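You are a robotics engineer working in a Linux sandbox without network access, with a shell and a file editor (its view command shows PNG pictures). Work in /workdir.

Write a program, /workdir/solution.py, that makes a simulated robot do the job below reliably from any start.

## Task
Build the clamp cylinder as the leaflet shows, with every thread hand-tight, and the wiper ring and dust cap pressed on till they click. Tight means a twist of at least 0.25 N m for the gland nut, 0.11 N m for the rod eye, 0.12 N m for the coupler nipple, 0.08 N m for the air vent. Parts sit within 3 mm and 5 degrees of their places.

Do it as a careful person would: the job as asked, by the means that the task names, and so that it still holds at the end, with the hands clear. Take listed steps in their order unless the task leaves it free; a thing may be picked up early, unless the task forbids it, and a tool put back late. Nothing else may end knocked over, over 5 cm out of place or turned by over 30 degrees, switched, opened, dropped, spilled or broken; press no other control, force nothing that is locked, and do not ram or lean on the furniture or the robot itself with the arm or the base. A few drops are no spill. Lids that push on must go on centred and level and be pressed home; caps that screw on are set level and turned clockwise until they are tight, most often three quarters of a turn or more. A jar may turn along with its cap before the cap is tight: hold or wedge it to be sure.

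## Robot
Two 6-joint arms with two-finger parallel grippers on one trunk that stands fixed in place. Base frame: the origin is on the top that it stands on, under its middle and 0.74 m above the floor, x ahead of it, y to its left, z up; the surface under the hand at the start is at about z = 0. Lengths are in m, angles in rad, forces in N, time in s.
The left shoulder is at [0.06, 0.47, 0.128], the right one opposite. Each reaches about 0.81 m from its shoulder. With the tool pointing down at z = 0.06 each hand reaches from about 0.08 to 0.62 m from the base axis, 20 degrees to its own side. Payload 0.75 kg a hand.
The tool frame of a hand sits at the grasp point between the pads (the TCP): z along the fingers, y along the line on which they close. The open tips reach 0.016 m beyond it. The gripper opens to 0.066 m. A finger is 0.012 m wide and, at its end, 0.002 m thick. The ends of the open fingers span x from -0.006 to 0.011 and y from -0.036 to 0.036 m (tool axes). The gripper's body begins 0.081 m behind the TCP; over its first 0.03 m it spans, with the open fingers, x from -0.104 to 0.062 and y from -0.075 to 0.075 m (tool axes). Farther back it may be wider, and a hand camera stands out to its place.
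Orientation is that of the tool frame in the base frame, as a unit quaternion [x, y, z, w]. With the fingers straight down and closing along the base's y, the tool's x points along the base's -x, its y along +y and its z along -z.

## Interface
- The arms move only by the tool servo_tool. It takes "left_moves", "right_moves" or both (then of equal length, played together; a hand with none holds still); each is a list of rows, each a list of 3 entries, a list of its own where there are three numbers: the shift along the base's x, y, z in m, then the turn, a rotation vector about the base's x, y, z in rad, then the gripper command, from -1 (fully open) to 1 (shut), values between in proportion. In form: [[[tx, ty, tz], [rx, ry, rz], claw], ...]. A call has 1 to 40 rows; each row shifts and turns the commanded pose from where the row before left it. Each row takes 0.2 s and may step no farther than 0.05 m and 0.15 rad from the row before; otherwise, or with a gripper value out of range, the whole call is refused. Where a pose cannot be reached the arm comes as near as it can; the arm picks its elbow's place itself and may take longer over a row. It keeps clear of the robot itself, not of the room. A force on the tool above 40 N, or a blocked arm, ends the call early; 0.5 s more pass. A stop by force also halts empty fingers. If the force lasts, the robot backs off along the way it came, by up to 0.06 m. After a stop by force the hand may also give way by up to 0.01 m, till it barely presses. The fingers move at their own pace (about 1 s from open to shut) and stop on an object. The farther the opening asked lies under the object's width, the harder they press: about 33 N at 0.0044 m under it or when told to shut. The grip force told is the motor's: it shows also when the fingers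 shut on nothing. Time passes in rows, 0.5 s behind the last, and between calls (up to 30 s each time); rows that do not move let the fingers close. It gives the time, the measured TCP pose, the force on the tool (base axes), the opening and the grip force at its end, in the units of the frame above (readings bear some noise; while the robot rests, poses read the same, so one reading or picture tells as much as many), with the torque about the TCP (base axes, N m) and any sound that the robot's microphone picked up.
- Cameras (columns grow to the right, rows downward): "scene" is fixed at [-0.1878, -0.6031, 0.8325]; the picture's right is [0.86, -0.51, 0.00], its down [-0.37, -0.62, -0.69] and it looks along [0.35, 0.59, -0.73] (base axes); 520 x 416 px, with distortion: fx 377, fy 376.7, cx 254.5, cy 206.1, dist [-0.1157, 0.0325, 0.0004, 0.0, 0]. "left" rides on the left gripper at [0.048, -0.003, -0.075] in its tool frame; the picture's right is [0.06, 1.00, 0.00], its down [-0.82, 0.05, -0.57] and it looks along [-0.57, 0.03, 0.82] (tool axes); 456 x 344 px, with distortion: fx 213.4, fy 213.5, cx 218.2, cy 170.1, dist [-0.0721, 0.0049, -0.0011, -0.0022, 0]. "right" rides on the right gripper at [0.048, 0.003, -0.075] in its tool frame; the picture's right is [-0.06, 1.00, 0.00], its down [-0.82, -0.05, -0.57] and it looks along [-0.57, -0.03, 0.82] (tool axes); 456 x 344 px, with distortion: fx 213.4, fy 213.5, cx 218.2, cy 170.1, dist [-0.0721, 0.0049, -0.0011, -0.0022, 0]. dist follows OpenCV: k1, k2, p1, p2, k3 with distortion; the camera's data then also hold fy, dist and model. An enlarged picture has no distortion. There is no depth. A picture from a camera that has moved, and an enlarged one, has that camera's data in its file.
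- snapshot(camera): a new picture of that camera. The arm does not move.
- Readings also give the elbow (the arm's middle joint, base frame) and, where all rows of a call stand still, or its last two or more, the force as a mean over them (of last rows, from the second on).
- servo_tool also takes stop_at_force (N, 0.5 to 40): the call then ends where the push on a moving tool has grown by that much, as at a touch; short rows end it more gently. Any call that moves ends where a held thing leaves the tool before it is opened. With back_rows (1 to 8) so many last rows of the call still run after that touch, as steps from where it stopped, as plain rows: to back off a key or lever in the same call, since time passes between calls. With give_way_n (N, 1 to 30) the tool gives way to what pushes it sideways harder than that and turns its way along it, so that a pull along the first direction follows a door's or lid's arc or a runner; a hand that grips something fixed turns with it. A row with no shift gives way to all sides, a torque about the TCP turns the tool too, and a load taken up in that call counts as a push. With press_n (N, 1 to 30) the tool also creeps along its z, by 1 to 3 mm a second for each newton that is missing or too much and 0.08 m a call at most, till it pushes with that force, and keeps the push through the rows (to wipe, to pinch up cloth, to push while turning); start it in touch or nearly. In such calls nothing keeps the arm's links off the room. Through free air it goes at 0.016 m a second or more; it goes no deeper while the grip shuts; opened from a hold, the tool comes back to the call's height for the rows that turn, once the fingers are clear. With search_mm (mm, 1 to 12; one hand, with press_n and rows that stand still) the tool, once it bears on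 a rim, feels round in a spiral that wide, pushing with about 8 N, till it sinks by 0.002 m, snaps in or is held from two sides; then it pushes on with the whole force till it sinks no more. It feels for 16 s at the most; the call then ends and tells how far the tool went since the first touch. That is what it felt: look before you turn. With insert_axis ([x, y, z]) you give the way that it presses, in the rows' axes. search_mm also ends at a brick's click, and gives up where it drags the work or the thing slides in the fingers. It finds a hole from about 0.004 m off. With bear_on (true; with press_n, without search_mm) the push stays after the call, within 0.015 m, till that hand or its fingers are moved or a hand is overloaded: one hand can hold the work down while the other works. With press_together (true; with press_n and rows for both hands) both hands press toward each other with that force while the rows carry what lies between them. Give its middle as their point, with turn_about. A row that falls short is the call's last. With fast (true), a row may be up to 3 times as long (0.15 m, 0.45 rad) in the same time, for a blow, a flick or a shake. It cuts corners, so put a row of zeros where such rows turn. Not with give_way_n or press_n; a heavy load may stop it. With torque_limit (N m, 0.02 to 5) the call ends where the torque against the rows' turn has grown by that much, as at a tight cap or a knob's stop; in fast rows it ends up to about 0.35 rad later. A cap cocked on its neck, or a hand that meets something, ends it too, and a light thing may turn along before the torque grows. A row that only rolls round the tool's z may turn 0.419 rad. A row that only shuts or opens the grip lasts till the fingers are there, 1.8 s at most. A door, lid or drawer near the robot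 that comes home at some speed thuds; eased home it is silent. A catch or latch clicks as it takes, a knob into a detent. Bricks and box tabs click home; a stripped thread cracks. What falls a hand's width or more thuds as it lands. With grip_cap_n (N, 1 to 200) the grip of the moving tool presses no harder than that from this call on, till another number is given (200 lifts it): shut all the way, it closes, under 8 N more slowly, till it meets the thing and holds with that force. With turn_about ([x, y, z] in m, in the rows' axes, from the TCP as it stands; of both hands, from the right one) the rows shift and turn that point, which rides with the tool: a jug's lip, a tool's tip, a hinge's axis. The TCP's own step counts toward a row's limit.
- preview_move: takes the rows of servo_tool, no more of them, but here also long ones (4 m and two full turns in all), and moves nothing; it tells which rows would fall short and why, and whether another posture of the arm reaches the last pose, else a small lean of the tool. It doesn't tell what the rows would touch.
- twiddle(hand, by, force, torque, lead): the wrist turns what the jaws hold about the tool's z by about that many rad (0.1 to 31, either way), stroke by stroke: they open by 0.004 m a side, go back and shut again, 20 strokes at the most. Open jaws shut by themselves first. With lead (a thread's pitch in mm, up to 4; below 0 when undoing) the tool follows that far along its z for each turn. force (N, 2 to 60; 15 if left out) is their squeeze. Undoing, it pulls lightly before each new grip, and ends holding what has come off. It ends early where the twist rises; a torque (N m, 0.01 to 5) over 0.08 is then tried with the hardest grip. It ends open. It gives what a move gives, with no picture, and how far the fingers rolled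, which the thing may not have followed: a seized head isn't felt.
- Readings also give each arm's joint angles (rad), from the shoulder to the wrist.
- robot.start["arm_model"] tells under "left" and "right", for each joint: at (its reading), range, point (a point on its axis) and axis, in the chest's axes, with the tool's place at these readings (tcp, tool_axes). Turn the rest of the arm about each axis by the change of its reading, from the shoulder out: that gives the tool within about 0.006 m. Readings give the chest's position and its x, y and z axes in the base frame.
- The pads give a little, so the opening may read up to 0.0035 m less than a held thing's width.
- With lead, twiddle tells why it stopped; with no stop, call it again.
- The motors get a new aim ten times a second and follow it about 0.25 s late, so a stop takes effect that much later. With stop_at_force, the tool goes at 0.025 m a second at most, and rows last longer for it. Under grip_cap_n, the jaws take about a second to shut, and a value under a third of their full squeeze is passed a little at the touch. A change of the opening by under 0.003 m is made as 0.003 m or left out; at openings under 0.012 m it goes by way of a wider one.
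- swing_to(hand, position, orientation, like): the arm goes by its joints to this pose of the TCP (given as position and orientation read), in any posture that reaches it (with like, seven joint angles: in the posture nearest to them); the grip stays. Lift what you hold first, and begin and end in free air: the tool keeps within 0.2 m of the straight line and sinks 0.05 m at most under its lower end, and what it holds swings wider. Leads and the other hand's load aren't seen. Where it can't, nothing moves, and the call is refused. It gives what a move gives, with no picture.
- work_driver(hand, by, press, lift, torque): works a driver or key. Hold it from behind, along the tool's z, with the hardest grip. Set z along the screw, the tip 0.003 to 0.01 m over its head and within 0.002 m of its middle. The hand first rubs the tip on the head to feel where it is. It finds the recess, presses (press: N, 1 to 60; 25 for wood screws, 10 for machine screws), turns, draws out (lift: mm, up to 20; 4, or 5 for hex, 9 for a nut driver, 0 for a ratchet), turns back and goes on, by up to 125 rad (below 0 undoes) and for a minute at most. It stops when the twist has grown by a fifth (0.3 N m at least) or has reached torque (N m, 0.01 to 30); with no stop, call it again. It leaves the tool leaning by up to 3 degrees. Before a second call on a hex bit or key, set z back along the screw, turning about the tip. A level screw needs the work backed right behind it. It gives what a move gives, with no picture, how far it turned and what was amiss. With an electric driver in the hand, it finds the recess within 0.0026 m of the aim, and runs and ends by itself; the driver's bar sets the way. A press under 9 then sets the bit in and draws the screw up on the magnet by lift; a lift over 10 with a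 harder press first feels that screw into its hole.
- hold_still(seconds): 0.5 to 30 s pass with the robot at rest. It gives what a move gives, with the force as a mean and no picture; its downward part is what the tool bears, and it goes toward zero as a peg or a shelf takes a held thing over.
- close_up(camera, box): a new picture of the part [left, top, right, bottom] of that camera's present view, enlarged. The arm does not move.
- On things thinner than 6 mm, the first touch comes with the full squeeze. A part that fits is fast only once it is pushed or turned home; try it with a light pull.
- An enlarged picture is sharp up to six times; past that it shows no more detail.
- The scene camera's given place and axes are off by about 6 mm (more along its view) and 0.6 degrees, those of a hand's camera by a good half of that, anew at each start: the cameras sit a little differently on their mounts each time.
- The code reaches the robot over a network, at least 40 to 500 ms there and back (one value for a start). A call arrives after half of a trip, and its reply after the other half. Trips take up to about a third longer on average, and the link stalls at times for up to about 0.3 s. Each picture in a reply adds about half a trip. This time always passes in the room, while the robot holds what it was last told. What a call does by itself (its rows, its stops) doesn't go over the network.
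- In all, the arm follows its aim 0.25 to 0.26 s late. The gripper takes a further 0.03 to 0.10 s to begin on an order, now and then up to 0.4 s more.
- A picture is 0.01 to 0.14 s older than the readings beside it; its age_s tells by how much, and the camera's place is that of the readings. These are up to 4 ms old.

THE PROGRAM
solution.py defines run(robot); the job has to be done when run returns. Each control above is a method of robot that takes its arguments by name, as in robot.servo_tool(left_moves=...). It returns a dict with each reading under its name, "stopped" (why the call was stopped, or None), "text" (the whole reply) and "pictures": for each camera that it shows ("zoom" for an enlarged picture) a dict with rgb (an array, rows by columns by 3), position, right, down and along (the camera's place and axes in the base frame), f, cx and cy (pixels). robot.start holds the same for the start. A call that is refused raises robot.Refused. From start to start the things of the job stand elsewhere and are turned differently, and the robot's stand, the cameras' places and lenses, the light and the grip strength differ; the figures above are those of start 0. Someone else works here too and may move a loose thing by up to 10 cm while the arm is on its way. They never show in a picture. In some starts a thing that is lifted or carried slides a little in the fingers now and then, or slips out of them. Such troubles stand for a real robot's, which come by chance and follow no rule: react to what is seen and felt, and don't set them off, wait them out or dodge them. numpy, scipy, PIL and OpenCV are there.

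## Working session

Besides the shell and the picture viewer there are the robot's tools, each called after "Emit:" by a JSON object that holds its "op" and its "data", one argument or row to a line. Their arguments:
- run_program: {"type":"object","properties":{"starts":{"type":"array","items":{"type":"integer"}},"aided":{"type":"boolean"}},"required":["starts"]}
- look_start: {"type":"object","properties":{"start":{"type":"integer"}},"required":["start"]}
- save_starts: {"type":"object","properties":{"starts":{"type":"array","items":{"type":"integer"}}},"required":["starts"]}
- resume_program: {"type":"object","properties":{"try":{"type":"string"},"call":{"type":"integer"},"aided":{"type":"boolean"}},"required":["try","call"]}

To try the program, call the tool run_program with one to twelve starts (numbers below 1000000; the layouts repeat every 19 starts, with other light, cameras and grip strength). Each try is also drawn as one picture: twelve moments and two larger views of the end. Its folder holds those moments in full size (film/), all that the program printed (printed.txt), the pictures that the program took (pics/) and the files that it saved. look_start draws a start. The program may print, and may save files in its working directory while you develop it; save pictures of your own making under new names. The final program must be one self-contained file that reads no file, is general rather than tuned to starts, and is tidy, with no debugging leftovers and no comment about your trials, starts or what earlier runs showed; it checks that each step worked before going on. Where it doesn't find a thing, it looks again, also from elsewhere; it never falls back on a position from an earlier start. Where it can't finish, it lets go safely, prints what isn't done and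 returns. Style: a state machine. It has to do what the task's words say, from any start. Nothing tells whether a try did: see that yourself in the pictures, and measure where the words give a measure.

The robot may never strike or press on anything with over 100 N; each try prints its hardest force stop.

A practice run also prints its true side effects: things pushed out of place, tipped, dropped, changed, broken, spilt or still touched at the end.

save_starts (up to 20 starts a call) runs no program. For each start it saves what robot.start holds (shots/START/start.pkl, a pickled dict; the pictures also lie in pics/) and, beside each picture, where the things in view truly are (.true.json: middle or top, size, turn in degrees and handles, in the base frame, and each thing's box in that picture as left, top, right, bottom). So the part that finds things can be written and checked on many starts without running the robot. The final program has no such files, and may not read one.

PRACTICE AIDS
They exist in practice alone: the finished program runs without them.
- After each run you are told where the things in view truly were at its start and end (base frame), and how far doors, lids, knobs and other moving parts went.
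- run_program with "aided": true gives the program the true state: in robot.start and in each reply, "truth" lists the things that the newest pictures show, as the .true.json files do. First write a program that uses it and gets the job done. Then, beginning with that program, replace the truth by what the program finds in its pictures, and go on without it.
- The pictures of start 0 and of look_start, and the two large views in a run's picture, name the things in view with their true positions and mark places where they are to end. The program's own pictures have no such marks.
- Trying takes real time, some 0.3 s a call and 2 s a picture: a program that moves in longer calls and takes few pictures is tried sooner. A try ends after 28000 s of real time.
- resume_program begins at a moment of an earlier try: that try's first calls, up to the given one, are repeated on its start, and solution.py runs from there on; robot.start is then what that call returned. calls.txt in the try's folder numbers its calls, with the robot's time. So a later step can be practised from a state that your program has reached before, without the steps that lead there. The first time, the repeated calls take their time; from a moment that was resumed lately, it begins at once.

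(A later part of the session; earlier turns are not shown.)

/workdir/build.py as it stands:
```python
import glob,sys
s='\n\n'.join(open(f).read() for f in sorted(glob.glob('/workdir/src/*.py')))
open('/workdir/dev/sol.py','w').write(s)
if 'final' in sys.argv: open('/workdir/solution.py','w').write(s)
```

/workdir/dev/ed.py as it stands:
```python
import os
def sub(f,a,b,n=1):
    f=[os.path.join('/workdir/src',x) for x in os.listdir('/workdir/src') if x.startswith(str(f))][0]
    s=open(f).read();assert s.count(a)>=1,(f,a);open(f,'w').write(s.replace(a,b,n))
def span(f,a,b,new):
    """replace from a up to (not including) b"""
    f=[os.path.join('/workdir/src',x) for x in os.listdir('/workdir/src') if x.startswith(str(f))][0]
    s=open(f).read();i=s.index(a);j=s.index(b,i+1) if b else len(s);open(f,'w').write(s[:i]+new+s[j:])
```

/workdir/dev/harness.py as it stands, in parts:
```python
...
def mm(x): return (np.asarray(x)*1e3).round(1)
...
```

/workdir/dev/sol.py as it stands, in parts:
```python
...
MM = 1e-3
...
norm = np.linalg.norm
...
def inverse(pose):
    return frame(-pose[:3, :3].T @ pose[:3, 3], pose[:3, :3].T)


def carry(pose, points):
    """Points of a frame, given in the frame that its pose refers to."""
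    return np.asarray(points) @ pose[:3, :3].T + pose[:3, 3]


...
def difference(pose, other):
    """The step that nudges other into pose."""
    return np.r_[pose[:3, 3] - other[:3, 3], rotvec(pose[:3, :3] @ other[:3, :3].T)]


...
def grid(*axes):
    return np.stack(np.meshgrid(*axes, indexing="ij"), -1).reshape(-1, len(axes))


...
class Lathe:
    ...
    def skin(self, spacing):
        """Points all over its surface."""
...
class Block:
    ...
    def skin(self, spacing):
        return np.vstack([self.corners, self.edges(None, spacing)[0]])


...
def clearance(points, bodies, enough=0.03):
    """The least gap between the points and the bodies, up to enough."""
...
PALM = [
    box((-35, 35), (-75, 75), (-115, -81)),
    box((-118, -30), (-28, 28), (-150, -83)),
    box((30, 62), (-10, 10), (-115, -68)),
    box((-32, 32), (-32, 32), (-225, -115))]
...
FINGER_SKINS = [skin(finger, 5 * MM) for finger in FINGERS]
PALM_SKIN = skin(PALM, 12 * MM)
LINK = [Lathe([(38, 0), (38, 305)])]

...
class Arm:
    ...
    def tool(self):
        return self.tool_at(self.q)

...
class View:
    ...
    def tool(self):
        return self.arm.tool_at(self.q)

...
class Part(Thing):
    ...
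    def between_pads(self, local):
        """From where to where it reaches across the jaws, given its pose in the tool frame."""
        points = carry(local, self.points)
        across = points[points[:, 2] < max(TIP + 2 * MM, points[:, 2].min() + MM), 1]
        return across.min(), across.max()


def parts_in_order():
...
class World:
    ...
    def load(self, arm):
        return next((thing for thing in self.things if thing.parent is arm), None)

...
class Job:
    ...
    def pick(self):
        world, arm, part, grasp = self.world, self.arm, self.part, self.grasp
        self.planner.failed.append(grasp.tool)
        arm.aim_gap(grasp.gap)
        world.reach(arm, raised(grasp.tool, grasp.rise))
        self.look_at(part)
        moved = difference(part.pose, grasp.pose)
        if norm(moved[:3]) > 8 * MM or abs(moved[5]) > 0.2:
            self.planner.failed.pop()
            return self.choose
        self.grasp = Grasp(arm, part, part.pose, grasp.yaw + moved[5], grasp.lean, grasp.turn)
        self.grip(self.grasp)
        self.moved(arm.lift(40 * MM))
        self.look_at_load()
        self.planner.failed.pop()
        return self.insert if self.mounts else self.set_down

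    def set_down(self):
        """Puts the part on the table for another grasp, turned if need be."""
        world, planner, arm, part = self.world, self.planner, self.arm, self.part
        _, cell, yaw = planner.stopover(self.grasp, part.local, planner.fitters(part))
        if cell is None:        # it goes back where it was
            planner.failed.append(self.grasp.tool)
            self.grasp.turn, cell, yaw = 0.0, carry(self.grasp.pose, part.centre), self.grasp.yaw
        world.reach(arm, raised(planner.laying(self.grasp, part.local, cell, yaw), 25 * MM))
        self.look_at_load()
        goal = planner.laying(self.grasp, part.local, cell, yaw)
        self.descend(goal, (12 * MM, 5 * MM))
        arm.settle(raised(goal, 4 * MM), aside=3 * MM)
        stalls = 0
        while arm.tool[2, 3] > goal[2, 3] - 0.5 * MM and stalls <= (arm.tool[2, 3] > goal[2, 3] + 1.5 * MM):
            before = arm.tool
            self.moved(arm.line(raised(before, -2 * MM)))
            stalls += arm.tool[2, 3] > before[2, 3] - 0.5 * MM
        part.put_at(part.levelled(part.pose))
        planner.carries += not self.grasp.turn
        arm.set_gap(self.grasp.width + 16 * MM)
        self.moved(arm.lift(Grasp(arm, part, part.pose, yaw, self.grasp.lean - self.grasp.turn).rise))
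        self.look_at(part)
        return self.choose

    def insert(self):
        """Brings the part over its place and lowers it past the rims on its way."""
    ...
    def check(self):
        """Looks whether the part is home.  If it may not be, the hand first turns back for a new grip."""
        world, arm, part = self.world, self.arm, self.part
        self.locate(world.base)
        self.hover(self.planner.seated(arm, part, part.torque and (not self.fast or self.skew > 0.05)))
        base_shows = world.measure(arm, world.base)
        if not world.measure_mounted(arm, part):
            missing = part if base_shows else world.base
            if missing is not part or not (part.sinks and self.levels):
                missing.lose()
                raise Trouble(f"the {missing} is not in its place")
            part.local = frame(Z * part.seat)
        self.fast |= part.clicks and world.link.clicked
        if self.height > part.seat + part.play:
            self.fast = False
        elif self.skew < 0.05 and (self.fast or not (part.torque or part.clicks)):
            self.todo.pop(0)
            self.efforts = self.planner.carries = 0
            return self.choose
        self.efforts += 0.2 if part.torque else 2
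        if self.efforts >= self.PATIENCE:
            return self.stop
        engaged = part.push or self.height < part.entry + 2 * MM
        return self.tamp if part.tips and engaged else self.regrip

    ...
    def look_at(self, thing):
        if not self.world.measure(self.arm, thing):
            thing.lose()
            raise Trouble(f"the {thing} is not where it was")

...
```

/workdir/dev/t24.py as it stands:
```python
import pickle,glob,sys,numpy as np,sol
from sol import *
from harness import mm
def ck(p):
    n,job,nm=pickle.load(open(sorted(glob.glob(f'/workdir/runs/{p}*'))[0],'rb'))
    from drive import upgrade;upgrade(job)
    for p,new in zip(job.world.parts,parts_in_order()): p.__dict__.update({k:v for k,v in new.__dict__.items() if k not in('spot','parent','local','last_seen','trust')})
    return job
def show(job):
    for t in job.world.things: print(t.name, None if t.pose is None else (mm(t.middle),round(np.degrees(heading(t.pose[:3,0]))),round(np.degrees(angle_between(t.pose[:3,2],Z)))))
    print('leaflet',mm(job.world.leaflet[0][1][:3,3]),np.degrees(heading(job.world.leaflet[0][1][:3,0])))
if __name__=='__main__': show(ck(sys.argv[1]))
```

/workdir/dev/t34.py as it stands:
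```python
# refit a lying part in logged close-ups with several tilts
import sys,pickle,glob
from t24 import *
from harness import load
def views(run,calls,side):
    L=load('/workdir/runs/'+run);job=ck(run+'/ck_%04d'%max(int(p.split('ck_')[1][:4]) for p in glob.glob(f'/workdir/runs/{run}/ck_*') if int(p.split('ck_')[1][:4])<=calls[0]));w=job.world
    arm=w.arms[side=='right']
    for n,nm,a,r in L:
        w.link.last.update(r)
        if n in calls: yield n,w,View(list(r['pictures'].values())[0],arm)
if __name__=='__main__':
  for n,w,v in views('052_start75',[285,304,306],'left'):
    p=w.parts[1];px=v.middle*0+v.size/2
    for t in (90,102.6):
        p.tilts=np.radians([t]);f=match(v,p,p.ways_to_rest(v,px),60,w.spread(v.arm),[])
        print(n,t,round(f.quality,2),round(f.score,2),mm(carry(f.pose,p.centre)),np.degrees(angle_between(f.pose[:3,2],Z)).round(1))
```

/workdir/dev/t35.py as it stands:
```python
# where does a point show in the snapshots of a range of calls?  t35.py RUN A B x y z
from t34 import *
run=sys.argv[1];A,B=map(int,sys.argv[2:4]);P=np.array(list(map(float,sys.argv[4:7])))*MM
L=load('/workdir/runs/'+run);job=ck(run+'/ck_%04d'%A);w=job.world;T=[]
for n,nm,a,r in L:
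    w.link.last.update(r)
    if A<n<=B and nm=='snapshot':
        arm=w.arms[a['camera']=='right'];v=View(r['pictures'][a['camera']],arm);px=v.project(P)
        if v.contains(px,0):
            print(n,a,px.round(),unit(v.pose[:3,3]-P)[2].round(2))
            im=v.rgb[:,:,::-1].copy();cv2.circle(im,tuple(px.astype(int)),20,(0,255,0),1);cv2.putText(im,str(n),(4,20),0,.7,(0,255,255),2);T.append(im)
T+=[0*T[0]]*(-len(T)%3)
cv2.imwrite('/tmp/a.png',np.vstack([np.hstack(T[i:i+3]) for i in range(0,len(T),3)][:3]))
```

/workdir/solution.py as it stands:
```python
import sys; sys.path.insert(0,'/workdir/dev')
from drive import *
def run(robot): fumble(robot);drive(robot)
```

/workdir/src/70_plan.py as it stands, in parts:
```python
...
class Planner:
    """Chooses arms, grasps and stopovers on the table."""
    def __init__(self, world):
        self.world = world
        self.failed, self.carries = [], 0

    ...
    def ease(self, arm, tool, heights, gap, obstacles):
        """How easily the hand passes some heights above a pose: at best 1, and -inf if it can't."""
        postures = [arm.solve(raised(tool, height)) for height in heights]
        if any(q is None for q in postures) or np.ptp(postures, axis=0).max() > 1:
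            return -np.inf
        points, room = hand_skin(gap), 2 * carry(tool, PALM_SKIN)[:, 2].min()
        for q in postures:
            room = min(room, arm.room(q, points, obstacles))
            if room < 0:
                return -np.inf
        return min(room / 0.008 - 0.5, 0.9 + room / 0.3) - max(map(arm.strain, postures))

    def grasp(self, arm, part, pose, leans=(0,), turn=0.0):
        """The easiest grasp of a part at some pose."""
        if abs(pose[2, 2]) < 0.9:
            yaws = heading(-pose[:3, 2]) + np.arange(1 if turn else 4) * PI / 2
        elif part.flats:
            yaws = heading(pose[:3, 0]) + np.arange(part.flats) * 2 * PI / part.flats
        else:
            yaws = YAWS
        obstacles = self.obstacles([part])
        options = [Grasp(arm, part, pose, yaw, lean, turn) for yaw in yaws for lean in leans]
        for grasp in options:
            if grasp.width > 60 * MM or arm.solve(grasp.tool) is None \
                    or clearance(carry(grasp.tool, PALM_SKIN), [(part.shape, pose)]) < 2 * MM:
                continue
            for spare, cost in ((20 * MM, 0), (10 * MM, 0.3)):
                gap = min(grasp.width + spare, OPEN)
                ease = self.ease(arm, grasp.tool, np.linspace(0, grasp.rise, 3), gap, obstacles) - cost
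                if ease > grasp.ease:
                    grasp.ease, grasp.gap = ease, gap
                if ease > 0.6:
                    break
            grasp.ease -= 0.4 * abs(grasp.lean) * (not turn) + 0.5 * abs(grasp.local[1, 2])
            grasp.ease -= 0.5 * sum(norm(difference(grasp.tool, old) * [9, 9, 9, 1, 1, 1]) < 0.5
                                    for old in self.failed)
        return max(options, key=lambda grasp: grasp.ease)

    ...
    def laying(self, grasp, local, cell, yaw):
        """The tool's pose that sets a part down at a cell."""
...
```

```bash
cd /workdir/dev; python3 t24.py 053_start91/ck_0080; cat > /tmp/x.py <<'E'
import sys;sys.path.insert(0,'/workdir/dev')
from t34 import *
L=load('/workdir/runs/053_start91');job=ck('053_start91/ck_0080');w=job.world;a=w.arms[0]
for n,nm,x,r in L:
    w.link.last.update(r)
    if n in(81,83,84):
        print(n,mm(a.tool[:3,3]),a.tool[:3,:3].round(2).tolist())
        for t in w.things:
            if t.parent is None:
                for i,s in enumerate(PALM):
                    c=clearance(carry(a.tool,s.skin(3*MM)),[t.body])
                    if c<.03: print('  ',t,i,mm(c),mm(clearance(carry(a.tool,PALM_SKIN),[t.body])))
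        print(mm(carry(inverse(a.tool),carry(w.parts[3].pose,Z*.159))))
E
python3 /tmp/x.py; ls ../runs/053_start91/film; grep -n "piston rod" ../runs/053_start91/dbg.txt | head -20
```

```text
cylinder body (array([250.9, -37.4,  56.6]), -158, 0)
fitting holder (array([  96.1, -226.3,   10. ]), 90, 0)
air vent (array([109.3, -50.4,  49.5]), 155, 88)
coupler nipple (array([ 280.3, -279.7,   11. ]), -150, 90)
dust cap (array([  13.1, -260.3,   11.3]), -15, 0)
piston rod (array([111.4,  20.3,  79.8]), -1, 0)
stop tube (array([138.3, 355.9,  15. ]), -9, 0)
return spring (array([ 87.1, 273.1,  26.5]), -2, 0)
guide bush (array([247.1, 282.6,  11. ]), -121, 0)
rod seal (array([  4.7, 192.1,   4. ]), -14, 0)
gland nut (array([ 347.5, -266.1,   19.5]), 92, 0)
wiper ring (array([ 166.2, -290.4,    6.1]), 16, 0)
rod eye (array([ 349.1, -415.4,   10.9]), 67, 97)
leaflet [492. 230.   0.] -90.0
81 [183.4  66.5  58.6] [[0.86, 0.5, -0.02], [0.5, -0.86, -0.03], [-0.03, 0.02, -1.0]]
   cylinder body 0 28.5 28.5
   piston rod 1 16.2 16.2
[-88.2   5.4 -97.9]
83 [182.9  54.   56.3] [[0.86, 0.51, -0.02], [0.51, -0.86, -0.09], [-0.06, 0.07, -1.0]]
   cylinder body 0 27.8 27.9
   piston rod 1 17.2 17.4
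[-84.9  -0.7 -97.9]
84 [182.   54.7  55.7] [[0.86, 0.51, -0.02], [0.51, -0.86, -0.09], [-0.06, 0.06, -1.0]]
   cylinder body 0 26.9 26.9
   piston rod 1 17.9 18.0
[-84.7  -0.1 -98.3]
00_0s.png
01_53s.png
02_114s.png
03_195s.png
04_313s.png
05_506s.png
06_801s.png
07_1007s.png
08_1243s.png
09_1535s.png
10_1895s.png
11_2326s.png
6:   zoom 7 piston rod q0.10 e0.01 n147 [266.3   5.3  78.6] 
10:   zoom 8 piston rod q0.32 e0.14 n252 [68.2 36.2 80.6] 
16:   zoom 9 piston rod q0.33 e0.10 n131 [156.7 407.1  79.9] 
22:   zoom 10 piston rod q0.23 e0.09 n144 [392.8 -31.2  77.3] 
28:   zoom 11 piston rod q0.27 e0.16 n220 [165.  381.5  77.2] 
33:   zoom 12 piston rod q0.68 e0.28 n119 [276.8 516.   79.1] 
44:   zoom 19 piston rod q0.40 e0.17 n113 [419.1  20.3  77.9] 
48:   zoom 21 piston rod q0.83 e0.54 n334 [105.5  12.7  72.9] 
72:   zoom 30 piston rod q0.41 e0.21 n175 [ 68.1 -50.1  80.1] 
77:   zoom 31 piston rod q0.76 e0.83 n164 [105.3  11.9  81.5] 
82:   zoom 34 piston rod q0.94 e0.74 n266 [101.5  16.2  79.6] 
89:   zoom 38 piston rod q0.32 e0.11 n185 [282.4  -6.5  79.7] 
94:   zoom 39 piston rod q0.24 e0.13 n96 [260.5 -35.6  79.8] 
100:   zoom 40 piston rod q0.00 e0.35 n230 [241.8 273.   79.8] 
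113:   zoom 48 piston rod q0.86 e0.33 n222 [242.2 271.   79.7] 
120:   zoom 54 piston rod q0.19 e0.04 n344 [ 358.6 -399.4   82.7] 
517:   zoom 336 piston rod q0.16 e0.03 n214 [ 180.9 -140.1   79.7] 
543:   zoom 351 piston rod q0.22 e0.07 n211 [ 197.4 -108.7   79.7] 
960:== choose piston rod call 646 t1155 [111.3  20.7   0. ] tilt 0.0
962:== pick piston rod call 646 t1155 [111.3  20.7   0. ] tilt 0.0
```

```bash
cd /workdir; sed -n 1,90p src/20_solids.py; cd dev; python3 -c "
from sol import *
print(len(PALM_SKIN),len(FINGER_SKINS[0]),[len(p.points) for p in parts_in_order()])"
```

```text
# ---------------------------------------------------------------- solids

def along_line(a, b, spacing):
    """Evenly spread points on a line, and its direction at each."""
    count = int(round(norm(b - a) / spacing))
    share = (np.arange(count)[:, None] + 0.5) / max(count, 1)
    return a + share * (b - a), np.tile(unit(b - a), (count, 1))


class Lathe:
    """A turned solid, or a bore if cut; the profile lists (radius, height) in mm."""

    def __init__(self, profile, at=(0, 0, 0), turn=(0, 0, 0), cut=False):
        self.profile = np.array(profile, float) * MM
        self.pose = frame(np.array(at) * MM, rot(turn))
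        self.local = inverse(self.pose)
        self.cut = cut
        low, high = self.profile[0, 1], self.profile[-1, 1]
        self.centre = carry(self.pose, Z * (low + high) / 2)
        self.radius = np.hypot(self.profile[:, 0].max(), (high - low) / 2)
        self.points = self.skin(4 * MM)

    def gap(self, points):
        """Roughly the distance to the surface, negative inside."""
        x, y, z = np.moveaxis(carry(self.local, points), -1, 0)
        radii, heights = self.profile.T
        beyond = np.maximum(heights[0] - z, z - heights[-1])
        return np.maximum(np.hypot(x, y) - np.interp(z, heights, radii), beyond)

    def edges(self, eye, spacing):
        """Points and directions of its rims, and of its outline from the eye."""
        found = []
        slopes = np.arctan2(*np.diff(self.profile, axis=0).T)
        for radius, height in self.profile[np.r_[True, abs(np.diff(slopes)) > 0.4, True]]:
            count = max(12, int(2 * PI * radius / spacing))
            a = np.arange(count) * 2 * PI / count
            ring = np.c_[np.cos(a), np.sin(a), 0 * a]
            found.append((radius * ring + Z * height, np.cross(Z, ring)))
        eye = carry(self.local, eye)
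        for (r0, z0), (r1, z1) in zip(self.profile, self.profile[1:]):
            if self.cut or z1 - z0 < spacing:
                continue
            level = r0 + (r1 - r0) / (z1 - z0) * (eye[2] - z0)
            if abs(level) >= norm(eye[:2]):
                continue
            for a in heading(eye) + np.arccos(level / norm(eye[:2])) * np.array([-1, 1]):
                out = np.array([np.cos(a), np.sin(a), 0])
                found.append(along_line(r0 * out + Z * z0, r1 * out + Z * z1, spacing))
        points, directions = map(np.vstack, zip(*found))
        return carry(self.pose, points), directions @ self.pose[:3, :3].T

    def skin(self, spacing):
        """Points all over its surface."""
        radii, heights = self.profile.T
        levels = np.r_[heights, np.arange(heights[0], heights[-1], 2 * spacing)[1:]]
        radii = np.r_[radii, np.interp(levels[len(radii):], heights, radii)]
        count = 4 * int(np.clip(PI * radii.max() / spacing / 2, 3, 6))
        angles = np.arange(count) * 2 * PI / count
        rings = [np.c_[r * np.cos(angles), r * np.sin(angles), np.full(count, z)]
                 for r, z in zip(radii, levels)]
        return carry(self.pose, np.vstack(rings))


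class Block:
    """The convex solid around some corners, given in mm."""

    cut = False

    def __init__(self, corners):
        self.corners = np.array(corners, float) * MM
        hull = ConvexHull(self.corners)
        self.planes = np.unique(hull.equations.round(6), axis=0)
        self.lines = [
            self.corners[np.intersect1d(hull.simplices[i], hull.simplices[j])]
            for i, around in enumerate(hull.neighbors) for j in around
            if i < j and hull.equations[i, :3] @ hull.equations[j, :3] < 0.98]
        self.centre = self.corners.mean(0)
        self.radius = norm(self.corners - self.centre, axis=1).max()
        self.points = self.skin(4 * MM)

    def gap(self, points):
        return (points @ self.planes[:, :3].T + self.planes[:, 3]).max(-1)

    def edges(self, eye, spacing):
        return tuple(map(np.vstack, zip(*(along_line(a, b, spacing) for a, b in self.lines))))

    def skin(self, spacing):
        return np.vstack([self.corners, self.edges(None, spacing)[0]])


300 154 [132, 222, 80, 360, 100, 192, 144, 40, 216, 96, 200]
```

```bash
cd /workdir/dev; python3 - <<'E'
from ed import *
sub(30,'PALM_SKIN = skin(PALM, 12 * MM)\n','''PALM_SKIN = np.vstack([skin(PALM, 12 * MM), grid(range(-28, 29, 8), range(-68, 69, 8), [-81]) * MM,
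                       grid(range(-110, -35, 8), range(-20, 21, 8), [-83]) * MM])
''')
sub(60,'''        points = carry(local, self.points)
        across''','''        points = carry(local, self.points)
        points = points[abs(points[:, 0]) < max(14 * MM, abs(points[:, 0]).min() + 8 * MM)]
        across''')
sub(70,'''            grasp.ease -= 0.5 * sum(norm(difference(grasp.tool, old) * [9, 9, 9, 1, 1, 1]) < 0.5
                                    for old in self.failed)
''','')
sub(70,'''        return min(room / 0.008 - 0.5, 0.9 + room / 0.3) - max(map(arm.strain, postures))''','''        failures = sum(norm(difference(tool, old) * [9, 9, 9, 1, 1, 1]) < 0.5 for old in self.failed)
        return min(room / 0.008 - 0.5, 0.9 + room / 0.3) - max(map(arm.strain, postures)) - 0.5 * failures''')
sub(70,'self.failed, self.carries = [], 0','self.failed = []        # poses of the hand at which something went wrong\n        self.carries = 0        # how often the part has been moved without being turned')
sub(80,'''        goal = planner.laying(self.grasp, part.local, cell, yaw)
''','''        goal = planner.laying(self.grasp, part.local, cell, yaw)
        planner.failed.append(goal)
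''')
sub(80,'''        self.look_at(part)
        return self.choose

    def insert''','''        self.look_at(part)
        planner.failed.pop()
        return self.choose

    def insert''')
sub(80,'''            self.efforts = self.planner.carries = 0
''','''            self.efforts, self.planner = 0, Planner(world)
''')
E
cd ..; python3 build.py; python3 /tmp/x.py;  grep -E "FUMBLE|TROUBLE|^== (choose|pick|set_down)|plan |holder q(0.[6-9]|1)" runs/053_start95/dbg.txt | cut -c1-150 | tail -75 | head -60
```

```text
81 [183.4  66.5  58.6] [[0.86, 0.5, -0.02], [0.5, -0.86, -0.03], [-0.03, 0.02, -1.0]]
   cylinder body 0 28.5 28.5
   piston rod 1 16.2 -5.1
[-88.2   5.4 -97.9]
83 [182.9  54.   56.3] [[0.86, 0.51, -0.02], [0.51, -0.86, -0.09], [-0.06, 0.07, -1.0]]
   cylinder body 0 27.8 27.9
   piston rod 1 17.2 -4.2
[-84.9  -0.7 -97.9]
84 [182.   54.7  55.7] [[0.86, 0.51, -0.02], [0.51, -0.86, -0.09], [-0.06, 0.06, -1.0]]
   cylinder body 0 26.9 26.9
   piston rod 1 17.9 -4.1
[-84.7  -0.1 -98.3]
== choose gland nut call 828 t1469 
   plan right yaw 4.19 lean 0.87 turn 1.6 ease -0.09 gap 66.0 mounts False cpu 70.0
== pick gland nut call 880 t1583 [  89.3 -198.8   39. ] tilt 180.0
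== set_down gland nut call 888 t1627 [  91.3 -202.5   73.8] tilt 178.6
FUMBLE gland nut row 9 of 41 [ 116.6 -165.2   62.1] rel [-10.8 255.6  62.1]
!! TROUBLE set_down fumbled
== choose gland nut call 893 t1637 
   plan right yaw 3.93 lean 0.87 turn 1.6 ease 0.72 gap 66.0 mounts False cpu 48.7
== pick gland nut call 904 t1654 [ 121.1 -166.    39. ] tilt 180.0
== set_down gland nut call 912 t1700 [ 120.6 -168.5   73.2] tilt 179.2
FUMBLE gland nut row 3 of 39 [ 123.2 -168.3   67.6] rel [-18.1 257.3  67.6]
!! TROUBLE set_down fumbled
== choose gland nut call 917 t1708 
   plan right yaw -0.54 lean 0.87 turn 1.6 ease 0.50 gap 66.0 mounts False cpu 3.4
== pick gland nut call 920 t1712 [ 179.6 -200.6   29. ] tilt 90.0
== set_down gland nut call 928 t1730 [ 179.3 -203.2   63.2] tilt 91.0
== choose gland nut call 940 t1746 [124.8 -67.    0. ] tilt 0.0
   plan left yaw 4.97 lean 0 turn 0.0 ease 0.96 gap 66.0 mounts True cpu 0.3
== pick gland nut call 940 t1746 [124.8 -67.    0. ] tilt 0.0
== choose wiper ring call 1029 t1920 [203.2 -41.2   0. ] tilt 0.0
   plan left yaw 4.97 lean 0 turn 0.0 ease 0.96 gap 55.2 mounts True cpu 0.2
== pick wiper ring call 1029 t1920 [203.2 -41.2   0. ] tilt 0.0
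FUMBLE wiper ring row 3 of 12 [203.4 -39.3 117.6] rel [-71.9 115.2 117.6]
!! TROUBLE insert fumbled
== choose wiper ring call 1042 t1941 
   plan right yaw 3.14 lean 0.87 turn 1.6 ease 0.71 gap 55.2 mounts False cpu 54.5
== pick wiper ring call 1045 t1944 [220.9 -74.5  11.8] tilt 180.0
== set_down wiper ring call 1054 t1991 [218.9 -76.7  45. ] tilt 178.8
FUMBLE wiper ring row 17 of 35 [214.5 -85.5  72.7] rel [-91.9 158.2  72.7]
!! TROUBLE set_down fumbled
== choose wiper ring call 1058 t2001 
   plan left yaw 3.93 lean 0.87 turn 1.6 ease 0.67 gap 55.2 mounts False cpu 57.7
== pick wiper ring call 1061 t2007 [ 166.3 -117.9   11.8] tilt 180.0
== set_down wiper ring call 1071 t2058 [ 167.6 -116.5   53.5] tilt 179.4
== choose wiper ring call 1081 t2072 [208.1 222.3  17.6] tilt 90.0
   plan left yaw -3.14 lean 0.87 turn 1.6 ease 0.71 gap 55.2 mounts False cpu 0.6
== pick wiper ring call 1081 t2072 [208.1 222.3  17.6] tilt 90.0
== set_down wiper ring call 1089 t2086 [206.3 223.   54.2] tilt 91.5
== choose wiper ring call 1099 t2095 [207.8 223.2  17.6] tilt 90.0
   plan left yaw 3.14 lean 0.87 turn 1.6 ease 0.21 gap 55.2 mounts False cpu 2.0
== pick wiper ring call 1099 t2095 [207.8 223.2  17.6] tilt 90.0
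== set_down wiper ring call 1107 t2106 [207.1 223.6  54.6] tilt 90.8
FUMBLE wiper ring row 2 of 26 [216.3 230.7  68.1] rel [ -31.9 -152.2   68.1]
!! TROUBLE set_down fumbled
== choose wiper ring call 1111 t2113 
   plan left yaw 5.50 lean 0 turn 0.0 ease 0.96 gap 55.2 mounts True cpu 3.7
== pick wiper ring call 1117 t2117 [182.3 227.1   0. ] tilt 0.0
== choose rod eye call 1145 t2158 [  62.  -126.6   14.1] tilt 97.0
   plan right yaw 0.04 lean 0.87 turn 1.6 ease 0.64 gap 53.8 mounts False cpu 0.2
== pick rod eye call 1145 t2158 [  62.  -126.6   14.1] tilt 97.0
== set_down rod eye call 1154 t2176 [  61.3 -127.2   48.1] tilt 96.8
FUMBLE rod eye row 5 of 25 [  45.8 -147.5  118.6] rel [ 61.3 251.9 118.6]
!! TROUBLE set_down fumbled
== choose rod eye call 1158 t2184 
!! TROUBLE choose no way to take the rod eye
== choose rod eye call 1163 t2193 
!! TROUBLE choose no way to take the rod eye
== choose rod eye call 1168 t2200 
!! TROUBLE choose no way to take the rod eye
== choose rod eye call 1174 t2208 
```

```bash
cd /workdir; grep -E "FUMBLE|TROUBLE|^== (choose|pick|set_down)|plan |holder q(0.[6-9]|1)" runs/053_start95/dbg.txt | cut -c1-150 | grep -B8 "choose gland nut call 828"; grep -A24 "== set_down wiper ring call 1089" runs/053_start95/dbg.txt | cut -c1-170;  grep -A12 "== pick wiper ring call 1081" runs/053_start95/dbg.txt | cut -c1-190; grep -A24 "== choose rod eye call 1158" runs/053_start95/dbg.txt | cut -c1-170; cd dev; python3 t24.py 053_start95/ck_1163 | grep -E "hold|eye"; python3 t35.py 053_start95 1158 1180 100 -250 10
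```

```text
   plan right yaw 0.79 lean 0 turn 0.0 ease 0.98 gap 66.0 mounts False cpu 1.1
== pick gland nut call 790 t1402 [313.7 -61.8   0. ] tilt 0.0
== set_down gland nut call 800 t1421 [309.5 -65.6  40.2] tilt 1.3
== choose gland nut call 812 t1434 [125.  -63.9   0. ] tilt 0.0
   plan left yaw 4.97 lean 0 turn 0.0 ease 0.96 gap 66.0 mounts True cpu 0.3
== pick gland nut call 812 t1434 [125.  -63.9   0. ] tilt 0.0
FUMBLE gland nut row 25 of 29 [151.1  57.  213.2] rel [ -1.6  30.9 213.2]
!! TROUBLE insert fumbled
== choose gland nut call 828 t1469 
== set_down wiper ring call 1089 t2086 [206.3 223.   54.2] tilt 91.5
   1090 t2088 servo l 4  [226.5 214.8  61.2] F 2 -0 2 Tz 0.04 roll -2.608 gap 33.7 30   
   1091 HELD wiper ring True e [0.89] n [252] [-2.2  0.1 20. ] axis [ 663.6   -8.7 -748.1] change [0.  0.  0.  0.1 2.7 0.6]
   1092 t2089 servo l 3  [226.3 215.2  44.5] F 1 -1 2 Tz 0.02 roll -2.625 gap 33.7 30   
   1093 t2090 servo l 1  [225.7 215.7  36.5] F 0 -0 2 Tz -0.02 roll -2.635 gap 33.7 30   
     settled True [-0.5  0.5  0.7  3.4  4.6 -4.8] -> [-0.5  0.5  0.7  3.4  4.6 -4.8] in 0
   1094 t2091 servo l 1  [225.8 215.9  34.2] F 1 -1 1 Tz -0.02 roll -2.639 gap 33.7 30   
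   1095 t2091 servo l 1  [225.7 215.9  31.8] F 0 -1 2 Tz 0.01 roll -2.642 gap 33.7 30   
   1096 t2092 servo l 1  [225.7 215.7  31.1] F 1 0 5 Tz -0.03 roll -2.644 gap 33.7 30   
   1097 t2093 servo l 2  [226.3 215.5  29.8] F 0 -0 0 Tz -0.01 roll -2.646 gap 51.5 0   
   1098 t2095 servo l 8  [225.3 216.5  66.6] F 0 0 -4 Tz 0.03 roll -2.594 gap 51.5 0   
   zoom 1099 wiper ring q0.81 e0.90 n291 [213.6 223.1  17.2] [  0.2  -0.   -0.4   0.    3.5 -12.3]
== choose wiper ring call 1099 t2095 [207.8 223.2  17.6] tilt 90.0
   plan left yaw 3.14 lean 0.87 turn 1.6 ease 0.21 gap 55.2 mounts False cpu 2.0
== pick wiper ring call 1099 t2095 [207.8 223.2  17.6] tilt 90.0
   1100 t2099 servo l 4  [224.3 215.3  75.3] F 1 -2 2 Tz -0.01 roll -2.601 gap 55.4 0   
   zoom 1101 wiper ring q0.82 e0.88 n293 [213.5 223.   16.8] [-0.3 -0.1 -0.8  0.   3.4 -1.9]
   1102 t2101 servo l 4  [223.9 215.4  45.5] F 0 0 1 Tz 0.01 roll -2.635 gap 55.4 0   
   1103 t2102 servo l 2  [224.3 215.4  35.5] F -1 -1 3 Tz 0.02 roll -2.642 gap 55.4 0   
   1104 t2103 servo l 1  [224.5 215.2  30.5] F 0 -1 1 Tz 0.05 roll -2.648 gap 55.4 0   
     settled True [-0.2 -0.2  4.6  4.   2.8  1.5] -> [-0.  -0.3 -0.4  4.   2.9  1. ] in 1
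   1105 t2104 servo l 2 {'grip_cap_n': 200} [224.5 215.2  29.8] F 0 -0 0 Tz -0.06 roll -2.656 gap 33.7 29   
   1106 t2106 servo l 8  [223.8 216.2  67.6] F -1 1 -3 Tz -0.02 roll -2.602 gap 33.7 30   
   1107 HELD wiper ring True e [0.84] n [251] [-2.   0.2 18.2] axis [ 653.2  -11.8 -757.1] change [  0.2   0.1   0.7  -1.2 -12.4 -11.3]
== set_down wiper ring call 1107 t2106 [207.1 223.6  54.6] tilt 90.8
== pick wiper ring call 1081 t2072 [208.1 222.3  17.6] tilt 90.0
   1082 t2079 servo l 22  [223.8 213.2  74.4] F 1 -1 2 Tz 0.03 roll -2.594 gap 55.1 0   
   zoom 1083 wiper ring q0.89 e0.87 n293 [212.9 222.8  16.6] [-1.3  0.4 -1.  -0.   3.5 -0.2]
   1084 t2081 servo l 4  [224.2 216.4  44.2] F -0 -0 2 Tz -0.03 roll -2.635 gap 55.1 0   
   1085 t2082 servo l 2  [224.9 215.8  35.3] F -1 1 3 Tz -0.01 roll -2.639 gap 55.1 0   
   1086 t2082 servo l 1  [226.1 214.9  31.4] F 0 -1 2 Tz 0.0 roll -2.641 gap 55.1 0   
     settled True [0.4 0.6 4.4 4.9 4.8 0.7] -> [ 1.5 -0.3  0.6  2.3 -6.2  4.9] in 1
   1087 t2083 servo l 2 {'grip_cap_n': 200} [225.9 215.   31. ] F 1 -0 0 Tz 0.07 roll -2.648 gap 33.7 30   
   1088 t2086 servo l 8  [224.6 215.9  68.3] F -0 -0 -4 Tz 0.02 roll -2.592 gap 33.7 30   
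   1089 HELD wiper ring True e [0.85] n [251] [-2.2  0.1 20. ] axis [ 665.6   -9.2 -746.2] change [  0.1   0.1   0.8  -1.6 -20.1 -15.5]
== set_down wiper ring call 1089 t2086 [206.3 223.   54.2] tilt 91.5
   1090 t2088 servo l 4  [226.5 214.8  61.2] F 2 -0 2 Tz 0.04 roll -2.608 gap 33.7 30   
   1091 HELD wiper ring True e [0.89] n [252] [-2.2  0.1 20. ] axis [ 663.6   -8.7 -748.1] change [0.  0.  0.  0.1 2.7 0.6]
== choose rod eye call 1158 t2184 
   1159 t2188 servo r 13  [178.2 -48.  314.8] F -4 -8 -6 Tz -0.11 roll 1.536 gap 15.8 0   
   zoom 1161 rod eye q1.06 e0.68 n275 [  84.3 -207.8   12. ] 
!! TROUBLE choose no way to take the rod eye
== recover rod eye call 1161 t2188 
   1162 t2191 servo r 2  [178.  -48.4 315.1] F -3 -6 -5 Tz -0.07 roll 1.534 gap 32.0 0   
   1163 t2193 servo r 6  [177.5 -46.4 340.8] F -1 -2 -5 Tz -0.05 roll 1.56 gap 32.0 0   
== choose rod eye call 1163 t2193 
   1164 t2195 servo r 4  [176.4 -46.1 311.1] F 3 7 4 Tz -0.07 roll 1.531 gap 32.0 0   
   zoom 1166 rod eye q1.03 e0.69 n277 [  84.1 -207.7   12. ] 
!! TROUBLE choose no way to take the rod eye
== recover rod eye call 1166 t2195 
   1167 t2198 servo r 2  [176.3 -46.5 311.1] F 1 4 2 Tz -0.07 roll 1.531 gap 47.9 0   
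   1168 t2200 servo r 6  [175.2 -46.  340.3] F 0 2 -2 Tz -0.04 roll 1.553 gap 47.9 0   
== choose rod eye call 1168 t2200 
   1169 t2203 servo r 8  [ 133.9 -200.4  310.4] F 1 5 4 Tz -0.03 roll 0.92 gap 47.9 0   
   zoom 1171 rod eye q0.39 e0.10 n53 [ 88.  117.6  15.5] 
   zoom 1172 rod eye q0.98 e0.54 n295 [  83.5 -207.6   12. ] 
!! TROUBLE choose no way to take the rod eye
== recover rod eye call 1172 t2203 
   1173 t2206 servo r 2  [ 134.2 -200.7  310.1] F 0 0 -0 Tz 0.04 roll 0.918 gap 47.9 0   
   1174 t2208 servo r 6  [ 134.  -201.3  339.5] F -3 -4 -6 Tz -0.01 roll 0.948 gap 47.9 0   
== choose rod eye call 1174 t2208 
   1175 t2210 servo r 1  [ 134.9 -199.8  311.7] F 2 4 4 Tz -0.04 roll 0.925 gap 47.9 0   
   zoom 1177 rod eye q0.62 e0.23 n55 [ 86.2 114.1  15.3] 
fitting holder (array([ 100.5, -285.7,   10. ]), -82, 0)
rod eye None
1160 {'camera': 'right'} [ 98. 118.] 0.87
1165 {'camera': 'right'} [ 96. 122.] 0.87
1170 {'camera': 'right'} [194.  99.] 0.99
1176 {'camera': 'right'} [195.  98.] 0.99
```

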